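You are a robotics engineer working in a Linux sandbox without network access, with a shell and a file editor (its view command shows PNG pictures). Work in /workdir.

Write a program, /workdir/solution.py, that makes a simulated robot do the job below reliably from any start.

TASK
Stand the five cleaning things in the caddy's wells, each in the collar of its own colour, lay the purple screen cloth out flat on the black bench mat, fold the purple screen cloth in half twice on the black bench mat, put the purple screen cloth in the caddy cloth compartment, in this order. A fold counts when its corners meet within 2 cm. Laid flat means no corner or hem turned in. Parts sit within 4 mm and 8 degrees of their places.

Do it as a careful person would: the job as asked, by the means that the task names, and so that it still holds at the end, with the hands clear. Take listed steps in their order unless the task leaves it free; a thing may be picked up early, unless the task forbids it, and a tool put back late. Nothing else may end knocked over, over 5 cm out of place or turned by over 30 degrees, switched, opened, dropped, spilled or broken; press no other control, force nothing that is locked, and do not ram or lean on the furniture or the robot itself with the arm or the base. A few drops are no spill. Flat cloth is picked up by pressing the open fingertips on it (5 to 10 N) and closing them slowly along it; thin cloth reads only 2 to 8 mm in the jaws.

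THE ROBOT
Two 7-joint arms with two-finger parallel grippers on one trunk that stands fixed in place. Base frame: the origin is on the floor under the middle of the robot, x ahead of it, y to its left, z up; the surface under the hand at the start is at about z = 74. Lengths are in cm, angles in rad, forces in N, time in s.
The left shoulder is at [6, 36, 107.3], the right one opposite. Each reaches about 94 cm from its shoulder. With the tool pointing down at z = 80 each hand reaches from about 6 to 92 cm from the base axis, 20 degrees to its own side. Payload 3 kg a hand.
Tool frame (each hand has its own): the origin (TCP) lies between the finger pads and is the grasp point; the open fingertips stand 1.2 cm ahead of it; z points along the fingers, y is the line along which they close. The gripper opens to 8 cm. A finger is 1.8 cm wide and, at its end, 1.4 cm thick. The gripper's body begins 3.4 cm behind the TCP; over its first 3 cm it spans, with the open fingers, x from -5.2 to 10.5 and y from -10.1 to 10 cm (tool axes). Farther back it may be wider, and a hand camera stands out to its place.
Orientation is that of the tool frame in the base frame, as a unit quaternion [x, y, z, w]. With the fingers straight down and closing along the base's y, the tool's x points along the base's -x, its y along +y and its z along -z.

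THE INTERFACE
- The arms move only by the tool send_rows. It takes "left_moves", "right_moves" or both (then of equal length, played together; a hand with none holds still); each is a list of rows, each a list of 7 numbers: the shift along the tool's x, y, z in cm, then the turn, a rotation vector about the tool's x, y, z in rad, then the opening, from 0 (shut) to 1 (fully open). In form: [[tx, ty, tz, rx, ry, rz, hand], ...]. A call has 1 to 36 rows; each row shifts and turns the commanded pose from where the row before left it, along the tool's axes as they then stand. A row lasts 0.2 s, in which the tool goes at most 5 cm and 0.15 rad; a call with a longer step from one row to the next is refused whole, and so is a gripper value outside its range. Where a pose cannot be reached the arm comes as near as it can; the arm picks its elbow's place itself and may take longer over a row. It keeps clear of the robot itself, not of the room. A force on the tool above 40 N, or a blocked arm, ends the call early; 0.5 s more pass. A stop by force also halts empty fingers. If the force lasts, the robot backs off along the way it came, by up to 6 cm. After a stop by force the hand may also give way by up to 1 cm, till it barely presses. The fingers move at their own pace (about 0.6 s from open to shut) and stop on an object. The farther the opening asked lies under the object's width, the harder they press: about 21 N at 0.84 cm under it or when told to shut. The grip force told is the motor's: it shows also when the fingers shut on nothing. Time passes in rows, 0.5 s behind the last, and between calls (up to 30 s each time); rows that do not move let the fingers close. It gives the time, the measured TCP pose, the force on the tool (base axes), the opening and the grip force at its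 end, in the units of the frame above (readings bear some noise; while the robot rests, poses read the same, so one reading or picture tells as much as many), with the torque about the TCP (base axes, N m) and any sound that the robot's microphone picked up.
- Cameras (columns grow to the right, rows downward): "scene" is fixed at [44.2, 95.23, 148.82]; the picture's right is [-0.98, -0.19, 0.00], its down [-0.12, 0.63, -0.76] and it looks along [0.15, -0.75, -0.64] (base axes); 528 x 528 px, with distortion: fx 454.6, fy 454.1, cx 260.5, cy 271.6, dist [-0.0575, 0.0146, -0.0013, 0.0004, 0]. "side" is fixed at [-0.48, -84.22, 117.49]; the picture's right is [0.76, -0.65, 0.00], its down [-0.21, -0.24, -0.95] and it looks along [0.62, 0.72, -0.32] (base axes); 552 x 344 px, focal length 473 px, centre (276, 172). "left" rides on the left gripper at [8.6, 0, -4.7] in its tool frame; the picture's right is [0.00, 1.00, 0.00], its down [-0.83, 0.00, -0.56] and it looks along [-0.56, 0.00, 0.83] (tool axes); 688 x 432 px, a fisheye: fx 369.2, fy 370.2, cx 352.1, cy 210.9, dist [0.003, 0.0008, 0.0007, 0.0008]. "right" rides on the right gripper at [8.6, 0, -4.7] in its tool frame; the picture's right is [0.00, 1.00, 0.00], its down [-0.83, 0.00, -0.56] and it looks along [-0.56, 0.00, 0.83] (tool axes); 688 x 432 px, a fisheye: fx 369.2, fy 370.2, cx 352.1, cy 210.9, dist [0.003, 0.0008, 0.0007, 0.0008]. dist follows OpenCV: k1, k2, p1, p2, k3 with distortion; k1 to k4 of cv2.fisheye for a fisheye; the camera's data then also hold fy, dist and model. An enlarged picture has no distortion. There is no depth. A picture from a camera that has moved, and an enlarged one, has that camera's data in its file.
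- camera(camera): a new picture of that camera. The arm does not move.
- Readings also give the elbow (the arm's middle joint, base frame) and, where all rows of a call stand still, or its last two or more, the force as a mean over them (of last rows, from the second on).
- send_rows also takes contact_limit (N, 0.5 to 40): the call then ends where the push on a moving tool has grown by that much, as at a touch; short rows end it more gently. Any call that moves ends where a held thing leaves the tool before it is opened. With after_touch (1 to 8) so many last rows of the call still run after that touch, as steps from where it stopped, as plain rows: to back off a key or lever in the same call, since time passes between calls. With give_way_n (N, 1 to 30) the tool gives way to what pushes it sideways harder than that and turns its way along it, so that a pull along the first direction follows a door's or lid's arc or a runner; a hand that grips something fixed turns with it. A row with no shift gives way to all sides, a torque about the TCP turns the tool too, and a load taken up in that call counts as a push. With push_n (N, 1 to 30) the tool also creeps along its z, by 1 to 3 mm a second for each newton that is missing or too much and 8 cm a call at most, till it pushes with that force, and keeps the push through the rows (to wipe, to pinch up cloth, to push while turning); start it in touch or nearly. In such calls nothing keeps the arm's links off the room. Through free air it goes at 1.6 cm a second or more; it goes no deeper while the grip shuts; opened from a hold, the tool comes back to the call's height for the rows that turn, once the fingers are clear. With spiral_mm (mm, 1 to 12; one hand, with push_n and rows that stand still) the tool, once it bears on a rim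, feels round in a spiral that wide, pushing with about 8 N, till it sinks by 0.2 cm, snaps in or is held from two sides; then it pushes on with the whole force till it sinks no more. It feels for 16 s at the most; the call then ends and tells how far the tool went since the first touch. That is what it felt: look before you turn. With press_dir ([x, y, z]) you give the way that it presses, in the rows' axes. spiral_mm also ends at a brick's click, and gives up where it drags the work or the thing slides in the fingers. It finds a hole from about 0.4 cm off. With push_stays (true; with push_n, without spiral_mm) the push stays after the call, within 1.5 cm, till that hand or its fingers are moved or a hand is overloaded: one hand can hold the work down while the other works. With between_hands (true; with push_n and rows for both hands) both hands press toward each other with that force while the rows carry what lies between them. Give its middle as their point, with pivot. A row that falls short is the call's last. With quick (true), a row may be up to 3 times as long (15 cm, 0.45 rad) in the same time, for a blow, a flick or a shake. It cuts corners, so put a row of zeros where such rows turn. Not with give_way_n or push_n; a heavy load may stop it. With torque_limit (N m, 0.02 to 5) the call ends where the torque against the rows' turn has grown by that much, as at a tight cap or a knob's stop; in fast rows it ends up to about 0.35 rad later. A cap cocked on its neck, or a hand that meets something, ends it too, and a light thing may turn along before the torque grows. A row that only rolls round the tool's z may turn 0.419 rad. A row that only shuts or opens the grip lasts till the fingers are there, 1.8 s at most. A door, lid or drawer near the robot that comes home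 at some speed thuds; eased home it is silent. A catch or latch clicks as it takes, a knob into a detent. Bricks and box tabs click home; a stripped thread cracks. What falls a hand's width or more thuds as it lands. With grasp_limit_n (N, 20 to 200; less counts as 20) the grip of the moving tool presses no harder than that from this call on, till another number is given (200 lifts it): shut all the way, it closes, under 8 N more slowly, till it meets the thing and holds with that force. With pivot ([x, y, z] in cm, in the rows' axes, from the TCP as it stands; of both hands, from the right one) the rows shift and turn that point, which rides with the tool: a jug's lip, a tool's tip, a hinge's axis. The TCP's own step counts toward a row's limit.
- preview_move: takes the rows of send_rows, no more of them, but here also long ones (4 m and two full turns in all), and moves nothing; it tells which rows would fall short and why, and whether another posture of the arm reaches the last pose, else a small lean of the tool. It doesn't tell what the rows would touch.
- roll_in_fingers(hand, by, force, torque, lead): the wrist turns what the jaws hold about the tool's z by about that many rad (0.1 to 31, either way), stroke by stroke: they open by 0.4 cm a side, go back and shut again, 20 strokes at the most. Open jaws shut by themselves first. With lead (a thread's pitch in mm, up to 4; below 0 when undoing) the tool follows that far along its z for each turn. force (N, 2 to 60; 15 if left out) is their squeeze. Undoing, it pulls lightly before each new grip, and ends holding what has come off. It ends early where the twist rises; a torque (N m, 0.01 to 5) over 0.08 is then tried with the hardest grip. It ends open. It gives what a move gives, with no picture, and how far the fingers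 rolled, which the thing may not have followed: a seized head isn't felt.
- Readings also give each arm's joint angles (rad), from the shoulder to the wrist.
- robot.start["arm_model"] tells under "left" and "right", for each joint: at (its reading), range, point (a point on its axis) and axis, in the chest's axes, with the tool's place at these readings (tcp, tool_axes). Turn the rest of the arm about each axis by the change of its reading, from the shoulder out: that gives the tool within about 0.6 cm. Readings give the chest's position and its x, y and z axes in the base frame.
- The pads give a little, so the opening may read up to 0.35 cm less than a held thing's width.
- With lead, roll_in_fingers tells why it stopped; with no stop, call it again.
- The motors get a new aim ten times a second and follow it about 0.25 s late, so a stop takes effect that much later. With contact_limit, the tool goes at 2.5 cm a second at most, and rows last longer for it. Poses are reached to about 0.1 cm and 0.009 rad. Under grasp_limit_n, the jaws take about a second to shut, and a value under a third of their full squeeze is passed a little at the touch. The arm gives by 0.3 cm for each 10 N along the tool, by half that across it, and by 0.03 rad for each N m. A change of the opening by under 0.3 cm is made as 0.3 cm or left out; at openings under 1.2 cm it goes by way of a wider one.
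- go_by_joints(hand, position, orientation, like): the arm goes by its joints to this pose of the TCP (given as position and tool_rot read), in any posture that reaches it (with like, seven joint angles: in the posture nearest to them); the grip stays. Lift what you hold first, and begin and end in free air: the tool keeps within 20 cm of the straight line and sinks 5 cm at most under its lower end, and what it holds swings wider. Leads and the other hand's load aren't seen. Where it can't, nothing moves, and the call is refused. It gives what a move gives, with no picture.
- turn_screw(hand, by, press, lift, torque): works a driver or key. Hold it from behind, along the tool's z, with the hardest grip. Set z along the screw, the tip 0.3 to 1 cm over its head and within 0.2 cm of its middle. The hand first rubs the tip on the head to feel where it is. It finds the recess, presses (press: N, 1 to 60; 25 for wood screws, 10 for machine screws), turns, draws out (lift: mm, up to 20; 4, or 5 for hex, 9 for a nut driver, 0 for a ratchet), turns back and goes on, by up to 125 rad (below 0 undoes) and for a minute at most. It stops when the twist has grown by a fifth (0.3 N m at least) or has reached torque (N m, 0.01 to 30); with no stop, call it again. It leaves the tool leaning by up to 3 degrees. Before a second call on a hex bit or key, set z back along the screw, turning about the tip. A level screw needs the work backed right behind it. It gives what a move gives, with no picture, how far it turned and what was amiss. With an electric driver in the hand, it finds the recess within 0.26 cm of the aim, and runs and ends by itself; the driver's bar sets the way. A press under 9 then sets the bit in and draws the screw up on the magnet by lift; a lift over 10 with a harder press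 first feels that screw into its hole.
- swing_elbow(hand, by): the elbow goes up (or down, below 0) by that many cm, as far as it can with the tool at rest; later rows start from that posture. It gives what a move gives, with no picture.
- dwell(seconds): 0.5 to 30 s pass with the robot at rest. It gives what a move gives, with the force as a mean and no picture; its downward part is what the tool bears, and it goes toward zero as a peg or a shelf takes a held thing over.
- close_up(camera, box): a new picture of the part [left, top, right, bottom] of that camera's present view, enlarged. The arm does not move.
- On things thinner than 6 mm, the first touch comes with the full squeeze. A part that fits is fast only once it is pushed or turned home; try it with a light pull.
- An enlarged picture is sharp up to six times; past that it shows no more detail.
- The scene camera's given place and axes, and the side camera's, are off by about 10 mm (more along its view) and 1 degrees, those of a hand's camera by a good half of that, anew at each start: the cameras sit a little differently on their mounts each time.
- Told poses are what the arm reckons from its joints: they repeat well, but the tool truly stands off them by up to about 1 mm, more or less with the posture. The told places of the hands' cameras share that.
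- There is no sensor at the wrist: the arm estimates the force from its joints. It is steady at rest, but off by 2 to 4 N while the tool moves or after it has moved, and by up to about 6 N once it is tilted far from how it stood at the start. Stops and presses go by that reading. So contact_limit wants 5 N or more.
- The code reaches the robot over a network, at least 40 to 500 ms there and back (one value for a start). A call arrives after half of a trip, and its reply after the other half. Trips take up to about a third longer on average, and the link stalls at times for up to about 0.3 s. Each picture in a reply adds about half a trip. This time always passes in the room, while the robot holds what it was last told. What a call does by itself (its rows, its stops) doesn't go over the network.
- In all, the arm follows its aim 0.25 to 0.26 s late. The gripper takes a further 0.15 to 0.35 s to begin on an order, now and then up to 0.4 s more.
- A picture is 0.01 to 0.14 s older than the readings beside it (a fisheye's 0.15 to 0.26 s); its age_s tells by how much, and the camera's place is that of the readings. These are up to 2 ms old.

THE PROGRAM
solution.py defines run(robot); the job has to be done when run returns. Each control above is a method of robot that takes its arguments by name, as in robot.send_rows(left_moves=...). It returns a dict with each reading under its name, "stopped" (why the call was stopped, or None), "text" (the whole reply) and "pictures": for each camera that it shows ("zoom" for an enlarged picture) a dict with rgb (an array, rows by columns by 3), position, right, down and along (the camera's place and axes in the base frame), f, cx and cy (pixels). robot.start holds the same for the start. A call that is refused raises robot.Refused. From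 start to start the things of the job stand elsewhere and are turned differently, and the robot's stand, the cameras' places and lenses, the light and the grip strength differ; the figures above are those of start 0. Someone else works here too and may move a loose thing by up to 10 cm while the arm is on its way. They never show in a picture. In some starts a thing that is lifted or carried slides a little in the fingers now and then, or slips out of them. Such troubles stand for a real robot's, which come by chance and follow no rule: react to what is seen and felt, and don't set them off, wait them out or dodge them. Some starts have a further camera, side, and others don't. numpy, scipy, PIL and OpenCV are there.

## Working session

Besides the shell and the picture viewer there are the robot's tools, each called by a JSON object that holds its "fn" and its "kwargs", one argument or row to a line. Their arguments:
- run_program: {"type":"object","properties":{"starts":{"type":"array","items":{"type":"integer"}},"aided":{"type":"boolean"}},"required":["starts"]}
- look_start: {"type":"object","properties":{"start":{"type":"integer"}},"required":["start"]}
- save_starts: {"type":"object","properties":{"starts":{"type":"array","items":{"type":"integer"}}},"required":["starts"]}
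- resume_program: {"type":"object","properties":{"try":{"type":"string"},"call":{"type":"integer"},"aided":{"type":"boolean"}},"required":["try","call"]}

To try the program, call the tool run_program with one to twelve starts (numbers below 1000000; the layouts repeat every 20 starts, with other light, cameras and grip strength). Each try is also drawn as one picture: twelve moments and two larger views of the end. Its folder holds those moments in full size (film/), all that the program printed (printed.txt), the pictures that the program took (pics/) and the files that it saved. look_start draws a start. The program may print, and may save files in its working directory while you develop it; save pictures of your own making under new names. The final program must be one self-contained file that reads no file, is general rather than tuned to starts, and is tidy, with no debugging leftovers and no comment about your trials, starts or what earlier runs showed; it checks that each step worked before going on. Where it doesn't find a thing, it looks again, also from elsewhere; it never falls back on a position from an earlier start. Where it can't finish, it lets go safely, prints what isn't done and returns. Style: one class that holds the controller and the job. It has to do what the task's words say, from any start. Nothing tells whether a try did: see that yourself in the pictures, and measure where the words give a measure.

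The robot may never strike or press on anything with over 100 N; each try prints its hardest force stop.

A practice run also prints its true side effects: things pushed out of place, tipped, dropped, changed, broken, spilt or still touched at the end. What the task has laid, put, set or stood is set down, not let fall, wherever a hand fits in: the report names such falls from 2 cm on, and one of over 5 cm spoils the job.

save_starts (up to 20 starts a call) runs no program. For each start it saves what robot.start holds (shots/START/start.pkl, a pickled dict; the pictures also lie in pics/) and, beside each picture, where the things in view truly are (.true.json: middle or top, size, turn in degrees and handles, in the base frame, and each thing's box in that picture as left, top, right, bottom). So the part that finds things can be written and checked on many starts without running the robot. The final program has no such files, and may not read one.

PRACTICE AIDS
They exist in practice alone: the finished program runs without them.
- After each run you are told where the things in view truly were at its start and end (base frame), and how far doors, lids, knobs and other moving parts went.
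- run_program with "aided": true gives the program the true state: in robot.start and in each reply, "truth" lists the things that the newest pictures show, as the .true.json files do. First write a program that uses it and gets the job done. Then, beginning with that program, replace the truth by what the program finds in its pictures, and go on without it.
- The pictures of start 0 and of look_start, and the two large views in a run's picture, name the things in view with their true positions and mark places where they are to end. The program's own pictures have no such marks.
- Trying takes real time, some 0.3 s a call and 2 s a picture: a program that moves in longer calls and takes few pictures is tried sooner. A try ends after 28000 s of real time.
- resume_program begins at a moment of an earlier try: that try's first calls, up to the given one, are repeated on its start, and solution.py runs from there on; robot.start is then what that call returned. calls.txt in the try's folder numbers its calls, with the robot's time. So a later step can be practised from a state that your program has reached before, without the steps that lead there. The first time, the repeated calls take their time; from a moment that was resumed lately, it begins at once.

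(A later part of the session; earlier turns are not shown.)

{"fn": "run_program", "kwargs": {
  "starts": [216,219,212,207,236,239,232,227,235,256,255,247],
  "aided": true
}}

```text
start 216: the program ran to its end; ended at 641 s after 256 calls; force stops 0; side effects: none; picture: runs/059_start216/film.png
truly, at the start (base frame, cm): blue screen spray middle [49.0, -44.2, 79.5], turned 11.0 degrees; red screen brush middle [47.2, 42.1, 78.5], turned -93.0 degrees; green polish jar middle [47.5, 56.6, 76.9], turned 54.0 degrees; yellow swab tube middle [50.1, -31.9, 78.0], turned 110.0 degrees; orange dust blower middle [83.3, -42.2, 79.2], turned 60.0 degrees; purple screen cloth middle [61.5, -43.7, 75.9], its own corners [[55.4, -34.0, 76.0], [62.1, -41.3, 74.1], [70.2, -45.8, 74.1], [59.0, -36.4, 78.3]], 22% lying open; black bench mat top [66.4, 1.0, 74.0], turned -90.0 degrees; caddy cloth compartment top [62.6, 43.5, 74.5], turned 90.0 degrees; screen care caddy middle [65.2, 43.5, 75.5], turned -90.0 degrees; caddy leaflet middle [89.6, 54.0, 87.3], turned -90.0 degrees
truly, at the end (base frame, cm): blue screen spray middle [49.0, -44.2, 79.5], turned 11.0 degrees; red screen brush middle [47.2, 42.1, 78.5], turned -93.0 degrees; green polish jar middle [47.5, 56.6, 76.9], turned 54.0 degrees; yellow swab tube middle [63.0, -24.6, 75.2], turned -50.0 degrees; orange dust blower middle [83.3, -42.2, 79.2], turned 60.0 degrees; purple screen cloth middle [55.3, -2.0, 74.2], its own corners [[48.2, 13.1, 74.2], [48.0, 13.7, 74.1], [47.7, -17.7, 74.5], [47.8, -17.0, 74.4]], 51% lying open; black bench mat top [66.4, 1.0, 74.0], turned -90.0 degrees; caddy cloth compartment top [62.6, 43.5, 74.5], turned 90.0 degrees; screen care caddy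 middle [65.2, 43.5, 75.5], turned -90.0 degrees

start 219: the program ran to its end; ended at 479 s after 208 calls; force stops 0; side effects: none; picture: runs/059_start219/film.png
truly, at the start (base frame, cm): blue screen spray middle [50.8, -35.7, 79.5], turned 96.0 degrees; red screen brush middle [52.4, 51.0, 78.5], turned -96.0 degrees; green polish jar middle [52.4, 39.7, 76.9], turned 94.0 degrees; yellow swab tube middle [55.8, -31.6, 78.0], turned -172.0 degrees; orange dust blower middle [79.1, -29.4, 79.2], turned 10.0 degrees; purple screen cloth middle [70.5, -37.7, 75.8], its own corners [[68.2, -26.2, 77.4], [70.5, -35.1, 74.1], [76.0, -45.3, 74.1], [75.6, -30.0, 74.5]], 24% lying open; black bench mat top [71.4, 6.0, 74.0], turned -90.0 degrees; caddy cloth compartment top [67.6, 48.5, 74.5], turned 90.0 degrees; screen care caddy middle [70.2, 48.5, 75.5], turned -90.0 degrees
truly, at the end (base frame, cm): blue screen spray middle [50.8, -35.7, 79.5], turned 96.0 degrees; red screen brush middle [52.4, 51.0, 78.5], turned -96.0 degrees; green polish jar middle [52.4, 39.7, 76.9], turned 94.0 degrees; yellow swab tube middle [55.8, -31.6, 78.0], turned -172.0 degrees; orange dust blower middle [79.1, -29.4, 79.2], turned 10.0 degrees; purple screen cloth middle [68.0, 48.9, 74.9], its own corners [[76.5, 43.1, 74.6], [74.4, 41.5, 74.6], [75.5, 41.0, 74.8], [75.2, 41.1, 74.9]], 26% lying open; black bench mat top [71.4, 6.0, 74.0], turned -90.0 degrees; caddy cloth compartment top [67.6, 48.5, 74.5], turned 90.0 degrees; screen care caddy middle [70.2, 48.5, 75.5], turned -90.0 degrees; caddy leaflet middle [94.9, 57.1, 87.3], turned -90.0 degrees; grey replacement remote middle [58.7, 70.5, 74.9], turned 2.0 degrees; red tape gun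 middle [66.0, 81.1, 76.9], turned 0.0 degrees; green signal board middle [63.2, -69.0, 76.3], turned 0.0 degrees

start 212: the program ran to its end; ended at 640 s after 255 calls; force stops 0; side effects: none; picture: runs/059_start212/film.png
truly, at the start (base frame, cm): blue screen spray middle [50.5, -32.2, 79.5], turned -37.0 degrees; red screen brush middle [52.2, 50.2, 78.5], turned -118.0 degrees; green polish jar middle [52.7, 41.5, 76.9], turned -129.0 degrees; yellow swab tube middle [53.7, -40.4, 78.0], turned -47.0 degrees; orange dust blower middle [83.8, -28.1, 79.2], turned -92.0 degrees; purple screen cloth middle [65.6, -31.4, 76.0], its own corners [[56.4, -25.0, 76.9], [63.9, -29.8, 74.1], [72.9, -32.9, 74.9], [62.2, -26.1, 76.9]], 24% lying open; black bench mat top [71.4, 6.0, 74.0], turned -90.0 degrees; caddy cloth compartment top [67.6, 48.5, 74.5], turned 90.0 degrees; screen care caddy middle [70.2, 48.5, 75.5], turned -90.0 degrees
truly, at the end (base frame, cm): blue screen spray middle [50.5, -32.2, 79.5], turned -37.0 degrees; red screen brush middle [52.2, 50.2, 78.5], turned -118.0 degrees; green polish jar middle [52.7, 41.5, 76.9], turned -129.0 degrees; yellow swab tube middle [53.7, -40.4, 78.0], turned -47.0 degrees; orange dust blower middle [87.4, -32.0, 75.7], turned -132.0 degrees; purple screen cloth middle [64.5, -1.5, 74.4], its own corners [[62.3, 13.0, 74.3], [63.1, -16.7, 74.2], [72.5, -16.4, 75.0], [73.1, 14.1, 74.1]], 49% lying open; black bench mat top [71.4, 6.0, 74.0], turned -90.0 degrees; caddy cloth compartment top [67.6, 48.5, 74.5], turned 90.0 degrees; screen care caddy middle [70.2, 48.5, 75.5], turned -90.0 degrees; grey replacement remote middle [58.7, 70.5, 74.9], turned 2.0 degrees;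 short light strip middle [68.9, -13.4, 45.6], turned -180.0 degrees

start 207: the program ran to its end; ended at 642 s after 257 calls; force stops 0; side effects: none; picture: runs/059_start207/film.png
truly, at the start (base frame, cm): blue screen spray middle [49.1, -35.5, 79.5], turned 11.0 degrees; red screen brush middle [47.2, 45.0, 78.5], turned -73.0 degrees; green polish jar middle [45.9, 50.3, 76.9], turned 178.0 degrees; yellow swab tube middle [73.3, -47.1, 78.0], turned -119.0 degrees; orange dust blower middle [85.0, -34.5, 79.2], turned -141.0 degrees; purple screen cloth middle [60.2, -44.7, 76.0], its own corners [[55.2, -34.9, 76.9], [61.2, -42.7, 74.1], [67.1, -46.8, 74.1], [60.3, -38.4, 76.3]], 19% lying open; black bench mat top [66.4, 1.0, 74.0], turned -90.0 degrees; caddy cloth compartment top [62.6, 43.5, 74.5], turned 90.0 degrees; screen care caddy middle [65.2, 43.5, 75.5], turned -90.0 degrees
truly, at the end (base frame, cm): blue screen spray middle [49.1, -35.5, 79.5], turned 11.0 degrees; red screen brush middle [47.2, 45.0, 78.5], turned -73.0 degrees; green polish jar middle [45.9, 50.3, 76.9], turned 178.0 degrees; yellow swab tube middle [73.3, -47.1, 78.0], turned -119.0 degrees; orange dust blower middle [85.0, -34.5, 79.2], turned -141.0 degrees; purple screen cloth middle [62.6, -1.6, 74.1], its own corners [[46.9, -17.5, 74.1], [77.7, -15.7, 75.5], [78.3, 14.3, 74.8], [47.0, 13.6, 74.1]], 98% lying open; black bench mat top [66.4, 1.0, 74.0], turned -90.0 degrees; caddy cloth compartment top [62.6, 43.5, 74.5], turned 90.0 degrees; screen care caddy middle [65.2, 43.5, 75.5], turned -90.0 degrees; short light strip middle [63.9, -18.4, 45.6], turned -180.0 degrees; short light strip middle [63.9, 20.4, 45.6], turned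 0.0 degrees; black end rail middle [63.7, -23.2, 44.6], turned -90.0 degrees; backlight pan middle [63.5, 1.0, 45.3], turned -90.0 degrees; black end rail middle [63.7, -27.8, 44.6], turned -90.0 degrees; green feed bar middle [46.9, 14.0, 45.7], turned 0.0 degrees; white support pin middle [46.9, -11.7, 45.4], turned 90.0 degrees

start 236: the program ran to its end; ended at 644 s after 255 calls; force stops 0; side effects: none; picture: runs/059_start236/film.png
truly, at the start (base frame, cm): blue screen spray middle [49.0, -44.2, 79.5], turned 11.0 degrees; red screen brush middle [47.2, 42.1, 78.5], turned -93.0 degrees; green polish jar middle [47.5, 56.6, 76.9], turned 54.0 degrees; yellow swab tube middle [50.1, -31.9, 78.0], turned 110.0 degrees; orange dust blower middle [83.3, -42.2, 79.2], turned 60.0 degrees; purple screen cloth middle [61.5, -43.7, 75.9], its own corners [[55.4, -34.0, 76.0], [62.1, -41.3, 74.1], [70.2, -45.8, 74.1], [59.0, -36.4, 78.3]], 22% lying open; black bench mat top [66.4, 1.0, 74.0], turned -90.0 degrees; caddy cloth compartment top [62.6, 43.5, 74.5], turned 90.0 degrees; screen care caddy middle [65.2, 43.5, 75.5], turned -90.0 degrees
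truly, at the end (base frame, cm): blue screen spray middle [48.9, -44.1, 79.5], turned 3.0 degrees; red screen brush middle [47.2, 42.1, 78.5], turned -93.0 degrees; green polish jar middle [47.5, 56.6, 76.9], turned 54.0 degrees; yellow swab tube middle [50.1, -31.9, 78.0], turned 110.0 degrees; orange dust blower middle [83.3, -42.2, 79.2], turned 60.0 degrees; purple screen cloth middle [63.3, -0.9, 75.1], its own corners [[70.7, -17.5, 74.1], [59.1, -8.6, 74.2], [55.7, 2.1, 74.1], [65.7, -8.5, 76.9]], 28% lying open; black bench mat top [66.4, 1.0, 74.0], turned -90.0 degrees; caddy cloth compartment top [62.6, 43.5, 74.5], turned 90.0 degrees; screen care caddy middle [65.2, 43.5, 75.5], turned -90.0 degrees; grey replacement remote middle [53.7, 65.5, 74.9], turned 2.0 degrees; short light strip middle [63.9, -18.4, 45.6], turned -180.0 degrees

start 239: the program ran to its end; ended at 640 s after 226 calls; force stops 0; side effects: none; picture: runs/059_start239/film.png
truly, at the start (base frame, cm): blue screen spray middle [50.8, -35.7, 79.5], turned 96.0 degrees; red screen brush middle [52.4, 51.0, 78.5], turned -96.0 degrees; green polish jar middle [52.4, 39.7, 76.9], turned 94.0 degrees; yellow swab tube middle [55.8, -31.6, 78.0], turned -172.0 degrees; orange dust blower middle [79.1, -29.4, 79.2], turned 10.0 degrees; purple screen cloth middle [70.5, -37.7, 75.8], its own corners [[68.2, -26.2, 77.4], [70.5, -35.1, 74.1], [76.0, -45.3, 74.1], [75.6, -30.0, 74.5]], 24% lying open; black bench mat top [71.4, 6.0, 74.0], turned -90.0 degrees; caddy cloth compartment top [67.6, 48.5, 74.5], turned 90.0 degrees; screen care caddy middle [70.2, 48.5, 75.5], turned -90.0 degrees
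truly, at the end (base frame, cm): blue screen spray middle [50.8, -35.7, 79.5], turned 96.0 degrees; red screen brush middle [52.4, 51.0, 78.5], turned -96.0 degrees; green polish jar middle [52.4, 39.7, 76.9], turned 94.0 degrees; yellow swab tube middle [55.8, -31.7, 78.0], turned -172.0 degrees; orange dust blower middle [79.0, -29.4, 79.2], turned 10.0 degrees; purple screen cloth middle [60.1, -2.1, 74.2], its own corners [[52.9, 14.1, 74.3], [53.0, 13.2, 74.4], [52.9, -18.2, 74.5], [52.9, -17.4, 74.3]], 51% lying open; black bench mat top [71.4, 6.0, 74.0], turned -90.0 degrees; caddy cloth compartment top [67.6, 48.5, 74.5], turned 90.0 degrees; screen care caddy middle [70.2, 48.5, 75.5], turned -90.0 degrees; grey replacement remote middle [58.7, 70.5, 74.9], turned 2.0 degrees; short light strip middle [68.9, -13.4, 45.6], turned -180.0 degrees; black end rail middle [68.7, -18.2, 44.6], turned -90.0 degrees; black end rail middle [68.7, -22.8, 44.6], turned -90.0 degrees

start 232: the program ran to its end; ended at 644 s after 234 calls; force stops 0; side effects: sc cloth is still touched; picture: runs/059_start232/film.png
truly, at the start (base frame, cm): blue screen spray middle [50.5, -32.3, 79.5], turned -37.0 degrees; red screen brush middle [52.2, 50.2, 78.5], turned -118.0 degrees; green polish jar middle [52.8, 41.5, 76.9], turned -129.0 degrees; yellow swab tube middle [53.7, -40.5, 78.0], turned -47.0 degrees; orange dust blower middle [83.8, -28.2, 79.2], turned -92.0 degrees; purple screen cloth middle [65.6, -31.5, 76.0], its own corners [[56.4, -25.1, 76.9], [63.9, -29.8, 74.1], [72.9, -33.0, 74.9], [62.2, -26.1, 76.9]], 24% lying open; black bench mat top [71.4, 6.0, 74.0], turned -90.0 degrees; caddy cloth compartment top [67.6,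 48.5, 74.5], turned 90.0 degrees
truly, at the end (base frame, cm): blue screen spray middle [50.5, -32.3, 79.5], turned -37.0 degrees; red screen brush middle [52.2, 50.2, 78.5], turned -118.0 degrees; green polish jar middle [52.8, 41.5, 76.9], turned -129.0 degrees; yellow swab tube middle [53.7, -40.5, 78.0], turned -47.0 degrees; orange dust blower middle [83.8, -28.2, 79.2], turned -92.0 degrees; purple screen cloth middle [62.5, -35.4, 98.2], its own corners [[65.6, -34.0, 96.3], [61.0, -31.0, 80.6], [61.1, -38.0, 85.4], [62.4, -38.8, 103.5]], 12% lying open; black bench mat top [71.4, 6.0, 74.0], turned -90.0 degrees; caddy cloth compartment top [67.6, 48.5, 74.5], turned 90.0 degrees; screen care caddy middle [70.2, 48.5, 75.5], turned -90.0 degrees; grey replacement remote middle [58.7, 70.5, 74.9], turned 2.0 degrees

start 227: the program ran to its end; ended at 648 s after 254 calls; force stops 0; side effects: sc cloth is still touched; picture: runs/059_start227/film.png
truly, at the start (base frame, cm): blue screen spray middle [49.1, -35.5, 79.5], turned 11.0 degrees; red screen brush middle [47.2, 45.0, 78.5], turned -73.0 degrees; green polish jar middle [46.0, 50.3, 76.9], turned 178.0 degrees; yellow swab tube middle [73.2, -47.1, 78.0], turned -119.0 degrees; orange dust blower middle [85.0, -34.6, 79.2], turned -141.0 degrees; purple screen cloth middle [60.2, -44.8, 76.0], its own corners [[55.2, -35.0, 76.9], [61.2, -42.8, 74.1], [67.1, -46.8, 74.1], [60.3, -38.4, 76.3]], 19% lying open; black bench mat top [66.4, 1.0, 74.0], turned -90.0 degrees; caddy cloth compartment top [62.6, 43.5, 74.5], turned 90.0 degrees; screen care caddy middle [65.2, 43.5, 75.5], turned -90.0 degrees
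truly, at the end (base frame, cm): blue screen spray middle [49.1, -35.5, 79.5], turned 11.0 degrees; red screen brush middle [47.2, 45.0, 78.5], turned -73.0 degrees; green polish jar middle [46.0, 50.3, 76.9], turned 178.0 degrees; yellow swab tube middle [73.2, -47.1, 78.0], turned -119.0 degrees; orange dust blower middle [85.0, -34.6, 79.2], turned -141.0 degrees; purple screen cloth middle [49.3, -1.5, 74.5], its own corners [[41.6, -7.6, 74.1], [41.0, -8.0, 74.0], [40.9, -8.5, 74.0], [42.7, -8.8, 74.1]], 24% lying open; black bench mat top [66.4, 1.0, 74.0], turned -90.0 degrees; caddy cloth compartment top [62.6, 43.5, 74.5], turned 90.0 degrees; backlight pan middle [63.5, 1.0, 45.3], turned -90.0 degrees; short light strip middle [63.9, -18.4, 45.6], turned 180.0 degrees; green feed bar middle [46.9, 14.0, 45.7], turned 0.0 degrees; short light strip middle [63.9, 20.4, 45.6], turned 0.0 degrees; black end rail middle [63.7, -23.2, 44.6], turned -90.0 degrees; green job board middle [70.7, 1.0, 44.0], turned -90.0 degrees; short light strip middle [63.9, 25.0, 45.6], turned 180.0 degrees; black end rail middle [63.7, -27.8, 44.6], turned -90.0 degrees

start 235: the program ran to its end; ended at 641 s after 256 calls; force stops 0; side effects: sc cloth is still touched; picture: runs/059_start235/film.png
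truly, at the start (base frame, cm): blue screen spray middle [75.5, -36.2, 79.5], turned 130.0 degrees; red screen brush middle [45.7, 45.2, 78.5], turned -100.0 degrees; green polish jar middle [47.5, 37.1, 76.9], turned -163.0 degrees; yellow swab tube middle [48.0, -35.8, 78.0], turned -91.0 degrees; orange dust blower middle [89.3, -34.6, 79.2], turned -150.0 degrees; purple screen cloth middle [61.3, -40.0, 75.9], its own corners [[54.5, -30.9, 75.9], [61.8, -39.2, 74.1], [66.6, -44.6, 74.1], [64.1, -29.7, 74.1]], 24% lying open; black bench mat top [66.4, 1.0, 74.0], turned -90.0 degrees; caddy cloth compartment top [62.6, 43.5, 74.5], turned 90.0 degrees; screen care caddy middle [65.2, 43.5, 75.5], turned -90.0 degrees
truly, at the end (base frame, cm): blue screen spray middle [75.5, -36.2, 79.5], turned 130.0 degrees; red screen brush middle [45.7, 45.2, 78.5], turned -100.0 degrees; green polish jar middle [47.5, 37.1, 76.9], turned -163.0 degrees; yellow swab tube middle [48.0, -35.8, 78.0], turned -91.0 degrees; orange dust blower middle [89.3, -34.6, 79.2], turned -150.0 degrees; purple screen cloth middle [55.7, -1.9, 74.3], its own corners [[48.5, -17.5, 74.1], [48.6, 13.6, 74.1], [49.3, 12.3, 75.1], [48.5, -15.8, 74.2]], 48% lying open; black bench mat top [66.4, 1.0, 74.0], turned -90.0 degrees; caddy cloth compartment top [62.6, 43.5, 74.5], turned 90.0 degrees; white support pin middle [46.9, -2.5, 45.4], turned 90.0 degrees; white support pin middle [46.9, -7.1, 45.4], turned 90.0 degrees; green job board middle [70.7, 1.0, 44.0], turned -90.0 degrees; white support pin middle [46.9, -11.7, 45.4], turned 90.0 degrees; white support pin middle [46.9, -16.3, 45.4], turned 90.0 degrees; green feed bar middle [46.9, 14.0, 45.7], turned 0.0 degrees; white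 support pin middle [46.9, -20.9, 45.4], turned 90.0 degrees

start 256: the program ran to its end; ended at 642 s after 276 calls; force stops 0; side effects: sc cloth is still touched; picture: runs/059_start256/film.png
truly, at the start (base frame, cm): blue screen spray middle [49.0, -44.2, 79.5], turned 11.0 degrees; red screen brush middle [47.2, 42.1, 78.5], turned -93.0 degrees; green polish jar middle [47.5, 56.6, 76.9], turned 54.0 degrees; yellow swab tube middle [50.1, -31.9, 78.0], turned 110.0 degrees; orange dust blower middle [83.3, -42.2, 79.2], turned 60.0 degrees; purple screen cloth middle [61.5, -43.7, 75.9], its own corners [[55.4, -34.0, 76.0], [62.1, -41.3, 74.1], [70.2, -45.8, 74.1], [59.0, -36.4, 78.3]], 22% lying open; black bench mat top [66.4, 1.0, 74.0], turned -90.0 degrees; caddy cloth compartment top [62.6, 43.5, 74.5], turned 90.0 degrees
truly, at the end (base frame, cm): blue screen spray middle [49.0, -44.2, 79.5], turned 11.0 degrees; red screen brush middle [47.2, 42.1, 78.5], turned -93.0 degrees; green polish jar middle [47.5, 56.6, 76.9], turned 54.0 degrees; yellow swab tube middle [70.1, -10.3, 75.2], turned -64.0 degrees; orange dust blower middle [83.3, -42.2, 79.2], turned 60.0 degrees; purple screen cloth middle [57.0, -25.8, 75.1], its own corners [[59.2, -21.7, 74.0], [58.7, -45.1, 74.9], [57.0, -21.7, 75.6], [60.3, -6.3, 75.5]], 47% lying open; black bench mat top [66.4, 1.0, 74.0], turned -90.0 degrees; caddy cloth compartment top [62.6, 43.5, 74.5], turned 90.0 degrees; green signal board middle [58.2, -74.0, 76.3], turned 0.0 degrees; short light strip middle [63.9, -18.4, 45.6], turned -180.0 degrees

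start 255: the program ran to its end; ended at 643 s after 264 calls; force stops 0; side effects: none; picture: runs/059_start255/film.png
truly, at the start (base frame, cm): blue screen spray middle [75.5, -36.2, 79.5], turned 130.0 degrees; red screen brush middle [45.7, 45.2, 78.5], turned -100.0 degrees; green polish jar middle [47.5, 37.1, 76.9], turned -163.0 degrees; yellow swab tube middle [48.0, -35.8, 78.0], turned -91.0 degrees; orange dust blower middle [89.3, -34.6, 79.2], turned -150.0 degrees; purple screen cloth middle [61.3, -40.0, 75.9], its own corners [[54.5, -30.9, 75.9], [61.8, -39.1, 74.1], [66.6, -44.5, 74.1], [64.1, -29.7, 74.1]], 24% lying open; black bench mat top [66.4, 1.0, 74.0], turned -90.0 degrees; caddy cloth compartment top [62.6, 43.5, 74.5], turned 90.0 degrees; green signal board middle [58.2, -74.0, 76.3], turned 0.0 degrees; brown supply board middle [58.2, -83.0, 76.8], turned 0.0 degrees; slim speaker middle [73.2, -78.5, 75.2], turned -87.0 degrees; screen care caddy middle [65.2, 43.5, 75.5], turned -90.0 degrees
truly, at the end (base frame, cm): blue screen spray middle [75.5, -36.2, 79.5], turned 130.0 degrees; red screen brush middle [45.7, 45.2, 78.5], turned -100.0 degrees; green polish jar middle [47.5, 37.1, 76.9], turned -163.0 degrees; yellow swab tube middle [48.0, -35.8, 78.0], turned -91.0 degrees; orange dust blower middle [89.3, -34.6, 79.2], turned -150.0 degrees; purple screen cloth middle [60.1, -33.8, 75.0], its own corners [[65.7, -20.3, 75.1], [58.4, -41.4, 77.2], [57.4, -43.8, 76.2], [59.9, -19.6, 74.1]], 30% lying open; black bench mat top [66.4, 1.0, 74.0], turned -90.0 degrees; caddy cloth compartment top [62.6, 43.5, 74.5], turned 90.0 degrees; screen care caddy middle [65.2, 43.5, 75.5], turned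 -90.0 degrees; grey replacement remote middle [53.7, 65.5, 74.9], turned 2.0 degrees

start 247: the program ran to its end; ended at 641 s after 269 calls; force stops 0; side effects: sc cloth is still touched; picture: runs/059_start247/film.png
truly, at the start (base frame, cm): blue screen spray middle [49.1, -35.5, 79.5], turned 11.0 degrees; red screen brush middle [47.2, 45.0, 78.5], turned -73.0 degrees; green polish jar middle [45.9, 50.3, 76.9], turned 178.0 degrees; yellow swab tube middle [73.3, -47.1, 78.0], turned -119.0 degrees; orange dust blower middle [85.0, -34.5, 79.2], turned -141.0 degrees; purple screen cloth middle [60.2, -44.7, 76.0], its own corners [[55.2, -34.9, 76.9], [61.2, -42.7, 74.1], [67.1, -46.8, 74.1], [60.3, -38.4, 76.3]], 19% lying open; black bench mat top [66.4, 1.0, 74.0], turned -90.0 degrees; caddy cloth compartment top [62.6, 43.5, 74.5], turned 90.0 degrees; green signal board middle [58.2, -74.0, 76.3], turned 0.0 degrees; brown supply board middle [58.2, -83.0, 76.8], turned 0.0 degrees; screen care caddy middle [65.2, 43.5, 75.5], turned -90.0 degrees; slim speaker middle [73.2, -78.5, 75.2], turned -87.0 degrees
truly, at the end (base frame, cm): blue screen spray middle [49.1, -35.5, 79.5], turned 11.0 degrees; red screen brush middle [47.2, 45.0, 78.5], turned -73.0 degrees; green polish jar middle [45.9, 50.3, 76.9], turned 178.0 degrees; yellow swab tube middle [73.3, -47.1, 78.0], turned -119.0 degrees; orange dust blower middle [85.0, -34.5, 79.2], turned -141.0 degrees; purple screen cloth middle [49.7, -1.1, 92.9], its own corners [[51.4, 0.3, 78.2], [48.0, 10.6, 97.2], [48.8, 0.4, 80.8], [49.4, -17.6, 102.8]], 25% lying open; black bench mat top [66.4, 1.0, 74.0], turned -90.0 degrees; caddy cloth compartment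 top [62.6, 43.5, 74.5], turned 90.0 degrees
```

```bash
cd /workdir; python3 seq.py 59 2>&1 | cut -c1-900 | head -80
```

```text
start207 | 21:B0(0.19) 11/0.5 toss 38/0.2 hold_across s39.3 29/0.2 hold_along s28.5 | 81:B0(0.76) draw_back lay | 93:B1(1.0) fold_once | 109:B2(0.5)d0.6 fold_again | 143:B0(0.27) pf 31/0.3 !not_lie_free | 171:B0(0.31) 5/0.2 toss 37/0.4 hold_across s39.5 27/0.1 hold_along s28.3 | 238:B0(0.76) draw_back lay | 249:B0(0.98) smooth | 254:B1(0.98) END642
start212 | 24:B0(0.24) 8/0.2 toss 39/0.2 hold_across s39.3 29/0.3 hold_along s28.4 | 85:B0(0.76) draw_back lay | 96:B1(0.99) fold_once | 112:B2(0.51)d0.4 fold_again | 139:B3(0.25)d2.1 | 146:B3(0.25)d2.1 stow | 158:B0(0.26) 11/13.3 toss 30/0.6 !not_lie_free | 194:B0(0.35) 8/0.4 toss 38/0.8 hold_across s36.0 30/0.3 hold_along s28.3 !not_hang_open | 254:B0(0.49) END640
start216 | 21:B0(0.22) 12/0.3 toss 39/0.6 pf pf hold_across s38.4 23/0.2 hold_along s23.5 | 99:B0(0.81) draw_back lay | 110:B0(0.96) take_hem s28.4 | 139:B0(0.75) draw_back lay | 150:B1(1.0) LOST fold_once | 168:B0(0.52) 40/0.2 hold_across s39.8 29/0.3 hold_along s28.3 | 219:B0(0.81) draw_back lay | 230:B1(1.0) fold_once | 246:B2(0.5)d0.2 END641
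start219 | 21:B0(0.24) 4/0.2 toss 28/6.0 !not_lie_free | 50:B0(0.3) 31/0.4 !not_lie_free | 70:B0(0.32) 39/1.3 hold_across s38.6 28/0.2 hold_along s28.3 | 122:B0(0.77) draw_back lay | 133:B1(1.0) smooth | 140:B1(1.0) fold_once | 156:B2(0.51)d0.6 fold_again | 190:B3(0.25)d1.1 | 196:B3(0.25)d1.1 stow | 208:B0(0.26) DONE479 END479
start227 | 21:B0(0.19) 8/0.4 toss 39/0.1 hold_across s39.6 29/0.1 hold_along s28.6 | 82:B0(0.76) draw_back lay | 93:B1(0.99) fold_once | 109:B2(0.5)d0.5 fold_again | 144:B0(0.28) 38/0.1 hold_across s39.9 29/0.4 hold_along s28.5 | 193:B0(0.78) draw_back lay | 205:B1(0.99) smooth | 210:B1(1.0) fold_once | 227:B2(0.5)d0.9 END648
start232 | 27:B0(0.24) 6/0.2 toss 38/0.3 hold_across s38.8 29/0.2 hold_along s28.4 | 88:B0(0.76) draw_back lay | 99:B1(1.0) smooth | 104:B1(1.0) fold_once | 120:B2(0.51)d0.2 fold_again | 155:B0(0.27) 31/0.3 !not_lie_free | 175:B0(0.3) 32/0.6 !not_lie_free | 194:B0(0.39) 36/1.0 hold_across s32.1 !by_opposite_corners | 225:B0(0.31) END644
start235 | 21:B0(0.24) 6/0.4 toss 38/0.4 hold_across s38.7 27/0.3 hold_along s28.1 | 81:B0(0.76) draw_back lay | 93:B1(0.99) fold_once | 109:B2(0.5)d1.0 fold_again | 145:B0(0.27) 30/0.4 !not_lie_free | 164:B0(0.32) 38/0.5 hold_across s39.8 28/0.5 hold_along s28.6 | 216:B0(0.76) draw_back lay | 227:B1(1.0) fold_once | 243:B2(0.5)d1.1 END641
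start236 | 21:B0(0.22) 9/1.6 toss 39/0.4 pf hold_across s38.4 29/0.3 hold_along s28.4 | 92:B0(0.74) draw_back lay | 103:B1(0.99) fold_once | 119:B2(0.5)d0.8 fold_again | 155:B0(0.27) LOST pf 32/0.2 !not_lie_free | 183:B0(0.34) 30/0.5 !not_lie_free | 201:B0(0.33) 38/1.1 hold_across s39.1 21/1.0 !corner_lay_free | 239:B0(0.41) 7/0.3 toss END644
start239 | 21:B0(0.24) 5/0.3 toss 38/0.3 hold_across s39.0 29/0.2 hold_along s28.4 | 82:B0(0.76) draw_back lay | 93:B1(0.99) fold_once | 109:B2(0.51)d0.7 fold_again | 144:B0(0.37) draw_back | 152:B0(0.39) 35/0.3 hold_across s39.5 28/0.3 hold_along s28.6 | 201:B0(0.76) draw_back lay | 212:B1(0.98) fold_once END640
start247 | 22:B0(0.19) 10/0.2 toss 40/0.2 hold_across s39.3 29/0.4 hold_along s28.5 | 85:B0(0.76) draw_back lay | 96:B1(1.0) fold_once | 112:B2(0.5)d0.5 fold_again | 140:B0(0.26) 41/0.2 hold_across s39.8 29/0.1 LOST hold_along s28.4 | 189:B0(0.78) draw_back lay | 200:B1(0.98) fold_once | 216:B2(0.5)d1.1 fold_again | 246:B0(0.26) LOST 41/0.3 hold_across END641
start255 | 22:B0(0.24) 6/0.3 toss pf 35/0.3 pf hold_across s36.3 27/0.2 hold_along s27.6 | 101:B0(0.64) draw_back lay | 114:B0(0.91) take_hem s28.4 | 140:B0(0.77) draw_back lay | 151:B1(1.0) fold_once | 167:B2(0.5)d0.6 LOST fold_again | 197:B0(0.27) 20/11.4 !not_lie_free | 216:B0(0.25) pf 28/0.3 !not_lie_free | 244:B0(0.3) 24/0.4 !not_lie_free | 263:B0(0.3) END642
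start256 | 21:B0(0.22) 11/0.3 toss 39/0.2 hold_across s38.7 29/0.2 hold_along s28.6 | 81:B0(0.75) draw_back lay | 93:B0(0.97) smooth | 98:B0(0.96) smooth | 103:B0(0.96) take_hem s28.4 | 129:B0(0.75) draw_back lay | 140:B1(0.97) smooth | 145:B1(0.97) fold_once | 161:B0(0.51) take_hem s28.4 !not_hang_open | 191:B0(0.33) 36/1.4 !had_been_seen | 213:B0(0.44) 32/0.2 !not_lie_free | 233:B0(0.33) 32/0.2 !not_lie_free | 252:B0(0.26) 18/0.5 toss 38/0.6 END642
```

```bash
cd /workdir; cat exp6.py; wc -l src/*.py
```

```text
def measure(s, hem, box, tag):
    view = s.look("right")
    lower, upper = np.transpose([Job.hems(s, view, hem + aside * box.leftward, box.inward) for aside in (-2.8, 0, 2.8)])
    s.log('  MEAS', tag, lower, upper - lower); layered(s, tag)
    return lower[[0, 2]].max(), np.nan_to_num(np.fmin(upper[0], upper[2]) - lower[[0, 2]].max())
def fold_again(s, box):
    line, hem, crease = s.bearing(box.inward), s.side(box, -box.inward), s.side(box, box.inward)
    far = {"left": (crease - 1.3 * box.inward, (line - 180, 10, 0))}
    if s.VAR == 'A':
        s.use("right")
        for ruck in (1.4, 1.2, 1.2):
            poses = {"right": (crease - 5.9 * box.inward, (line + 90, 0, 0))}
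            s.hover(poses, 4.5); s.touch(poses, 4.5, 5); s.gather(poses, 4.5, 4.5 - ruck, 5, box.inward)
            s.move(step=1.5, rest=2, right=[(s.at_height(s.position("right"), 83.0),), (s.at_height(hem + 4 * box.inward, 83.0), (line, 18))])
            lower, bare = measure(s, hem, box, 'ruck'); hem = hem + lower * box.inward
            if bare > 0.7: break
        s.lift_off("right")
        poses = {**far, "right": (hem + 0.9 * box.inward, (line, 18, 0))}
        s.hover(poses, 4.5); s.check(s.pinch(poses, 4.5), "the folded cloth could not be pinched")
    else:
        upper = {"left": (crease - 4.4 * box.inward, (line - 180, 18, 0))}
        s.hover({**upper, "right": (hem - 1.0 * box.inward, (line, 18, 0))}, 4.5)
        s.go("right", s.at_height(hem, 84.0), rest=1)
        measure(s, hem, box, 'flat')
        s.check(s.pinch(upper, 4.0), "the upper layer could not be pinched"); s.st('  upper')
        first, _ = measure(s, hem, box, 'pinched'); drawn = 0.0; lower = first
        while drawn - (lower - first) < 0.8 and drawn < 2.4:
            step = 1.05 - drawn + (lower - first); drawn += step
            s.go("left", s.position("left") + s.at_height(step * box.inward, 0.0), step=0.4, rest=2)
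            lower, bare = measure(s, hem, box, 'drawn %.1f' % drawn)
        s.check(s.pinch({"right": (hem + (lower + 0.9) * box.inward, (line, 18, 0))}, 4.5), "the lower hem could not be pinched"); s.st('  lower')
        if s.VAR == 'B':
            s.move(step=1.0, rest=3, left=[(s.position("left") - 0.8 * UP, None, 4.5 / 8)])
            s.go("left", s.position("left") + 3.5 * UP, step=1.0)
            s.check(s.pinch(far, 4.5), "the crease could not be pinched")
    apart, middle = s.apart(), (s.position("left") + s.position("right")) / 2
    splay = (18, 18) if s.VAR == 'C' else (10, 15)
    s.tow_pair([s.pair(s.at_height(middle, 93.0), turned, apart, 0, splay) for turned in np.linspace(line + 10, 90, 9)])
    s.draw_over_edge(apart, max(-5.5, 27.0 - s.spot(0)[0]), 21.5, splay)
    s.part()
Job.fold_again = fold_again
def grip_roll(s, place, lean):
    shape = s.overlook("left", place, 30.0)
    s.check(shape and s.form(s.rectangle(shape), 1.0) == 3, "the packet no longer lay as it was left")
    box = s.rectangle(shape); gap = 5.0 if s.DEEP or lean != 8 else 4.0
    poses = {"left": (s.side(box, box.inward) + (lean / 15 + 1.3 - gap / 2) * box.inward, (s.bearing(box.inward) - 90, 0, -lean))}
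    s.hover(poses, gap); s.log('  GAP', gap, lean)
    if s.pinch(poses, gap, 7, -box.inward) and s.width('left') < 0.2 and lean == 8:
        s.release('left'); return False
    return s.has_cloth('left')
Job.grip_roll = grip_roll
def run(robot):
    j = Dev(robot); n = startno(); j.cap = 640
    j.VAR = 'ABC'[(n // 20 - 10) % 3]; j.DEEP = n % 2; j.log('VAR', j.VAR, j.DEEP)
    try:
        j.survey(); j.locate_caddy(); j.cloth_place = j.on_mat(-3, -41)
        j.do_cloth(); j.log('DONE')
    except Exception as e:
        j.log(tb())
    j.log('END')
   86 src/00_head.py
   51 src/10_geom.py
  153 src/20_motion.py
  173 src/30_camera.py
  190 src/40_things.py
  350 src/50_stock.py
  143 src/60_clothsee.py
  272 src/70_cloth.py
  151 src/80_fold.py
   35 src/90_run.py
 1604 total
```

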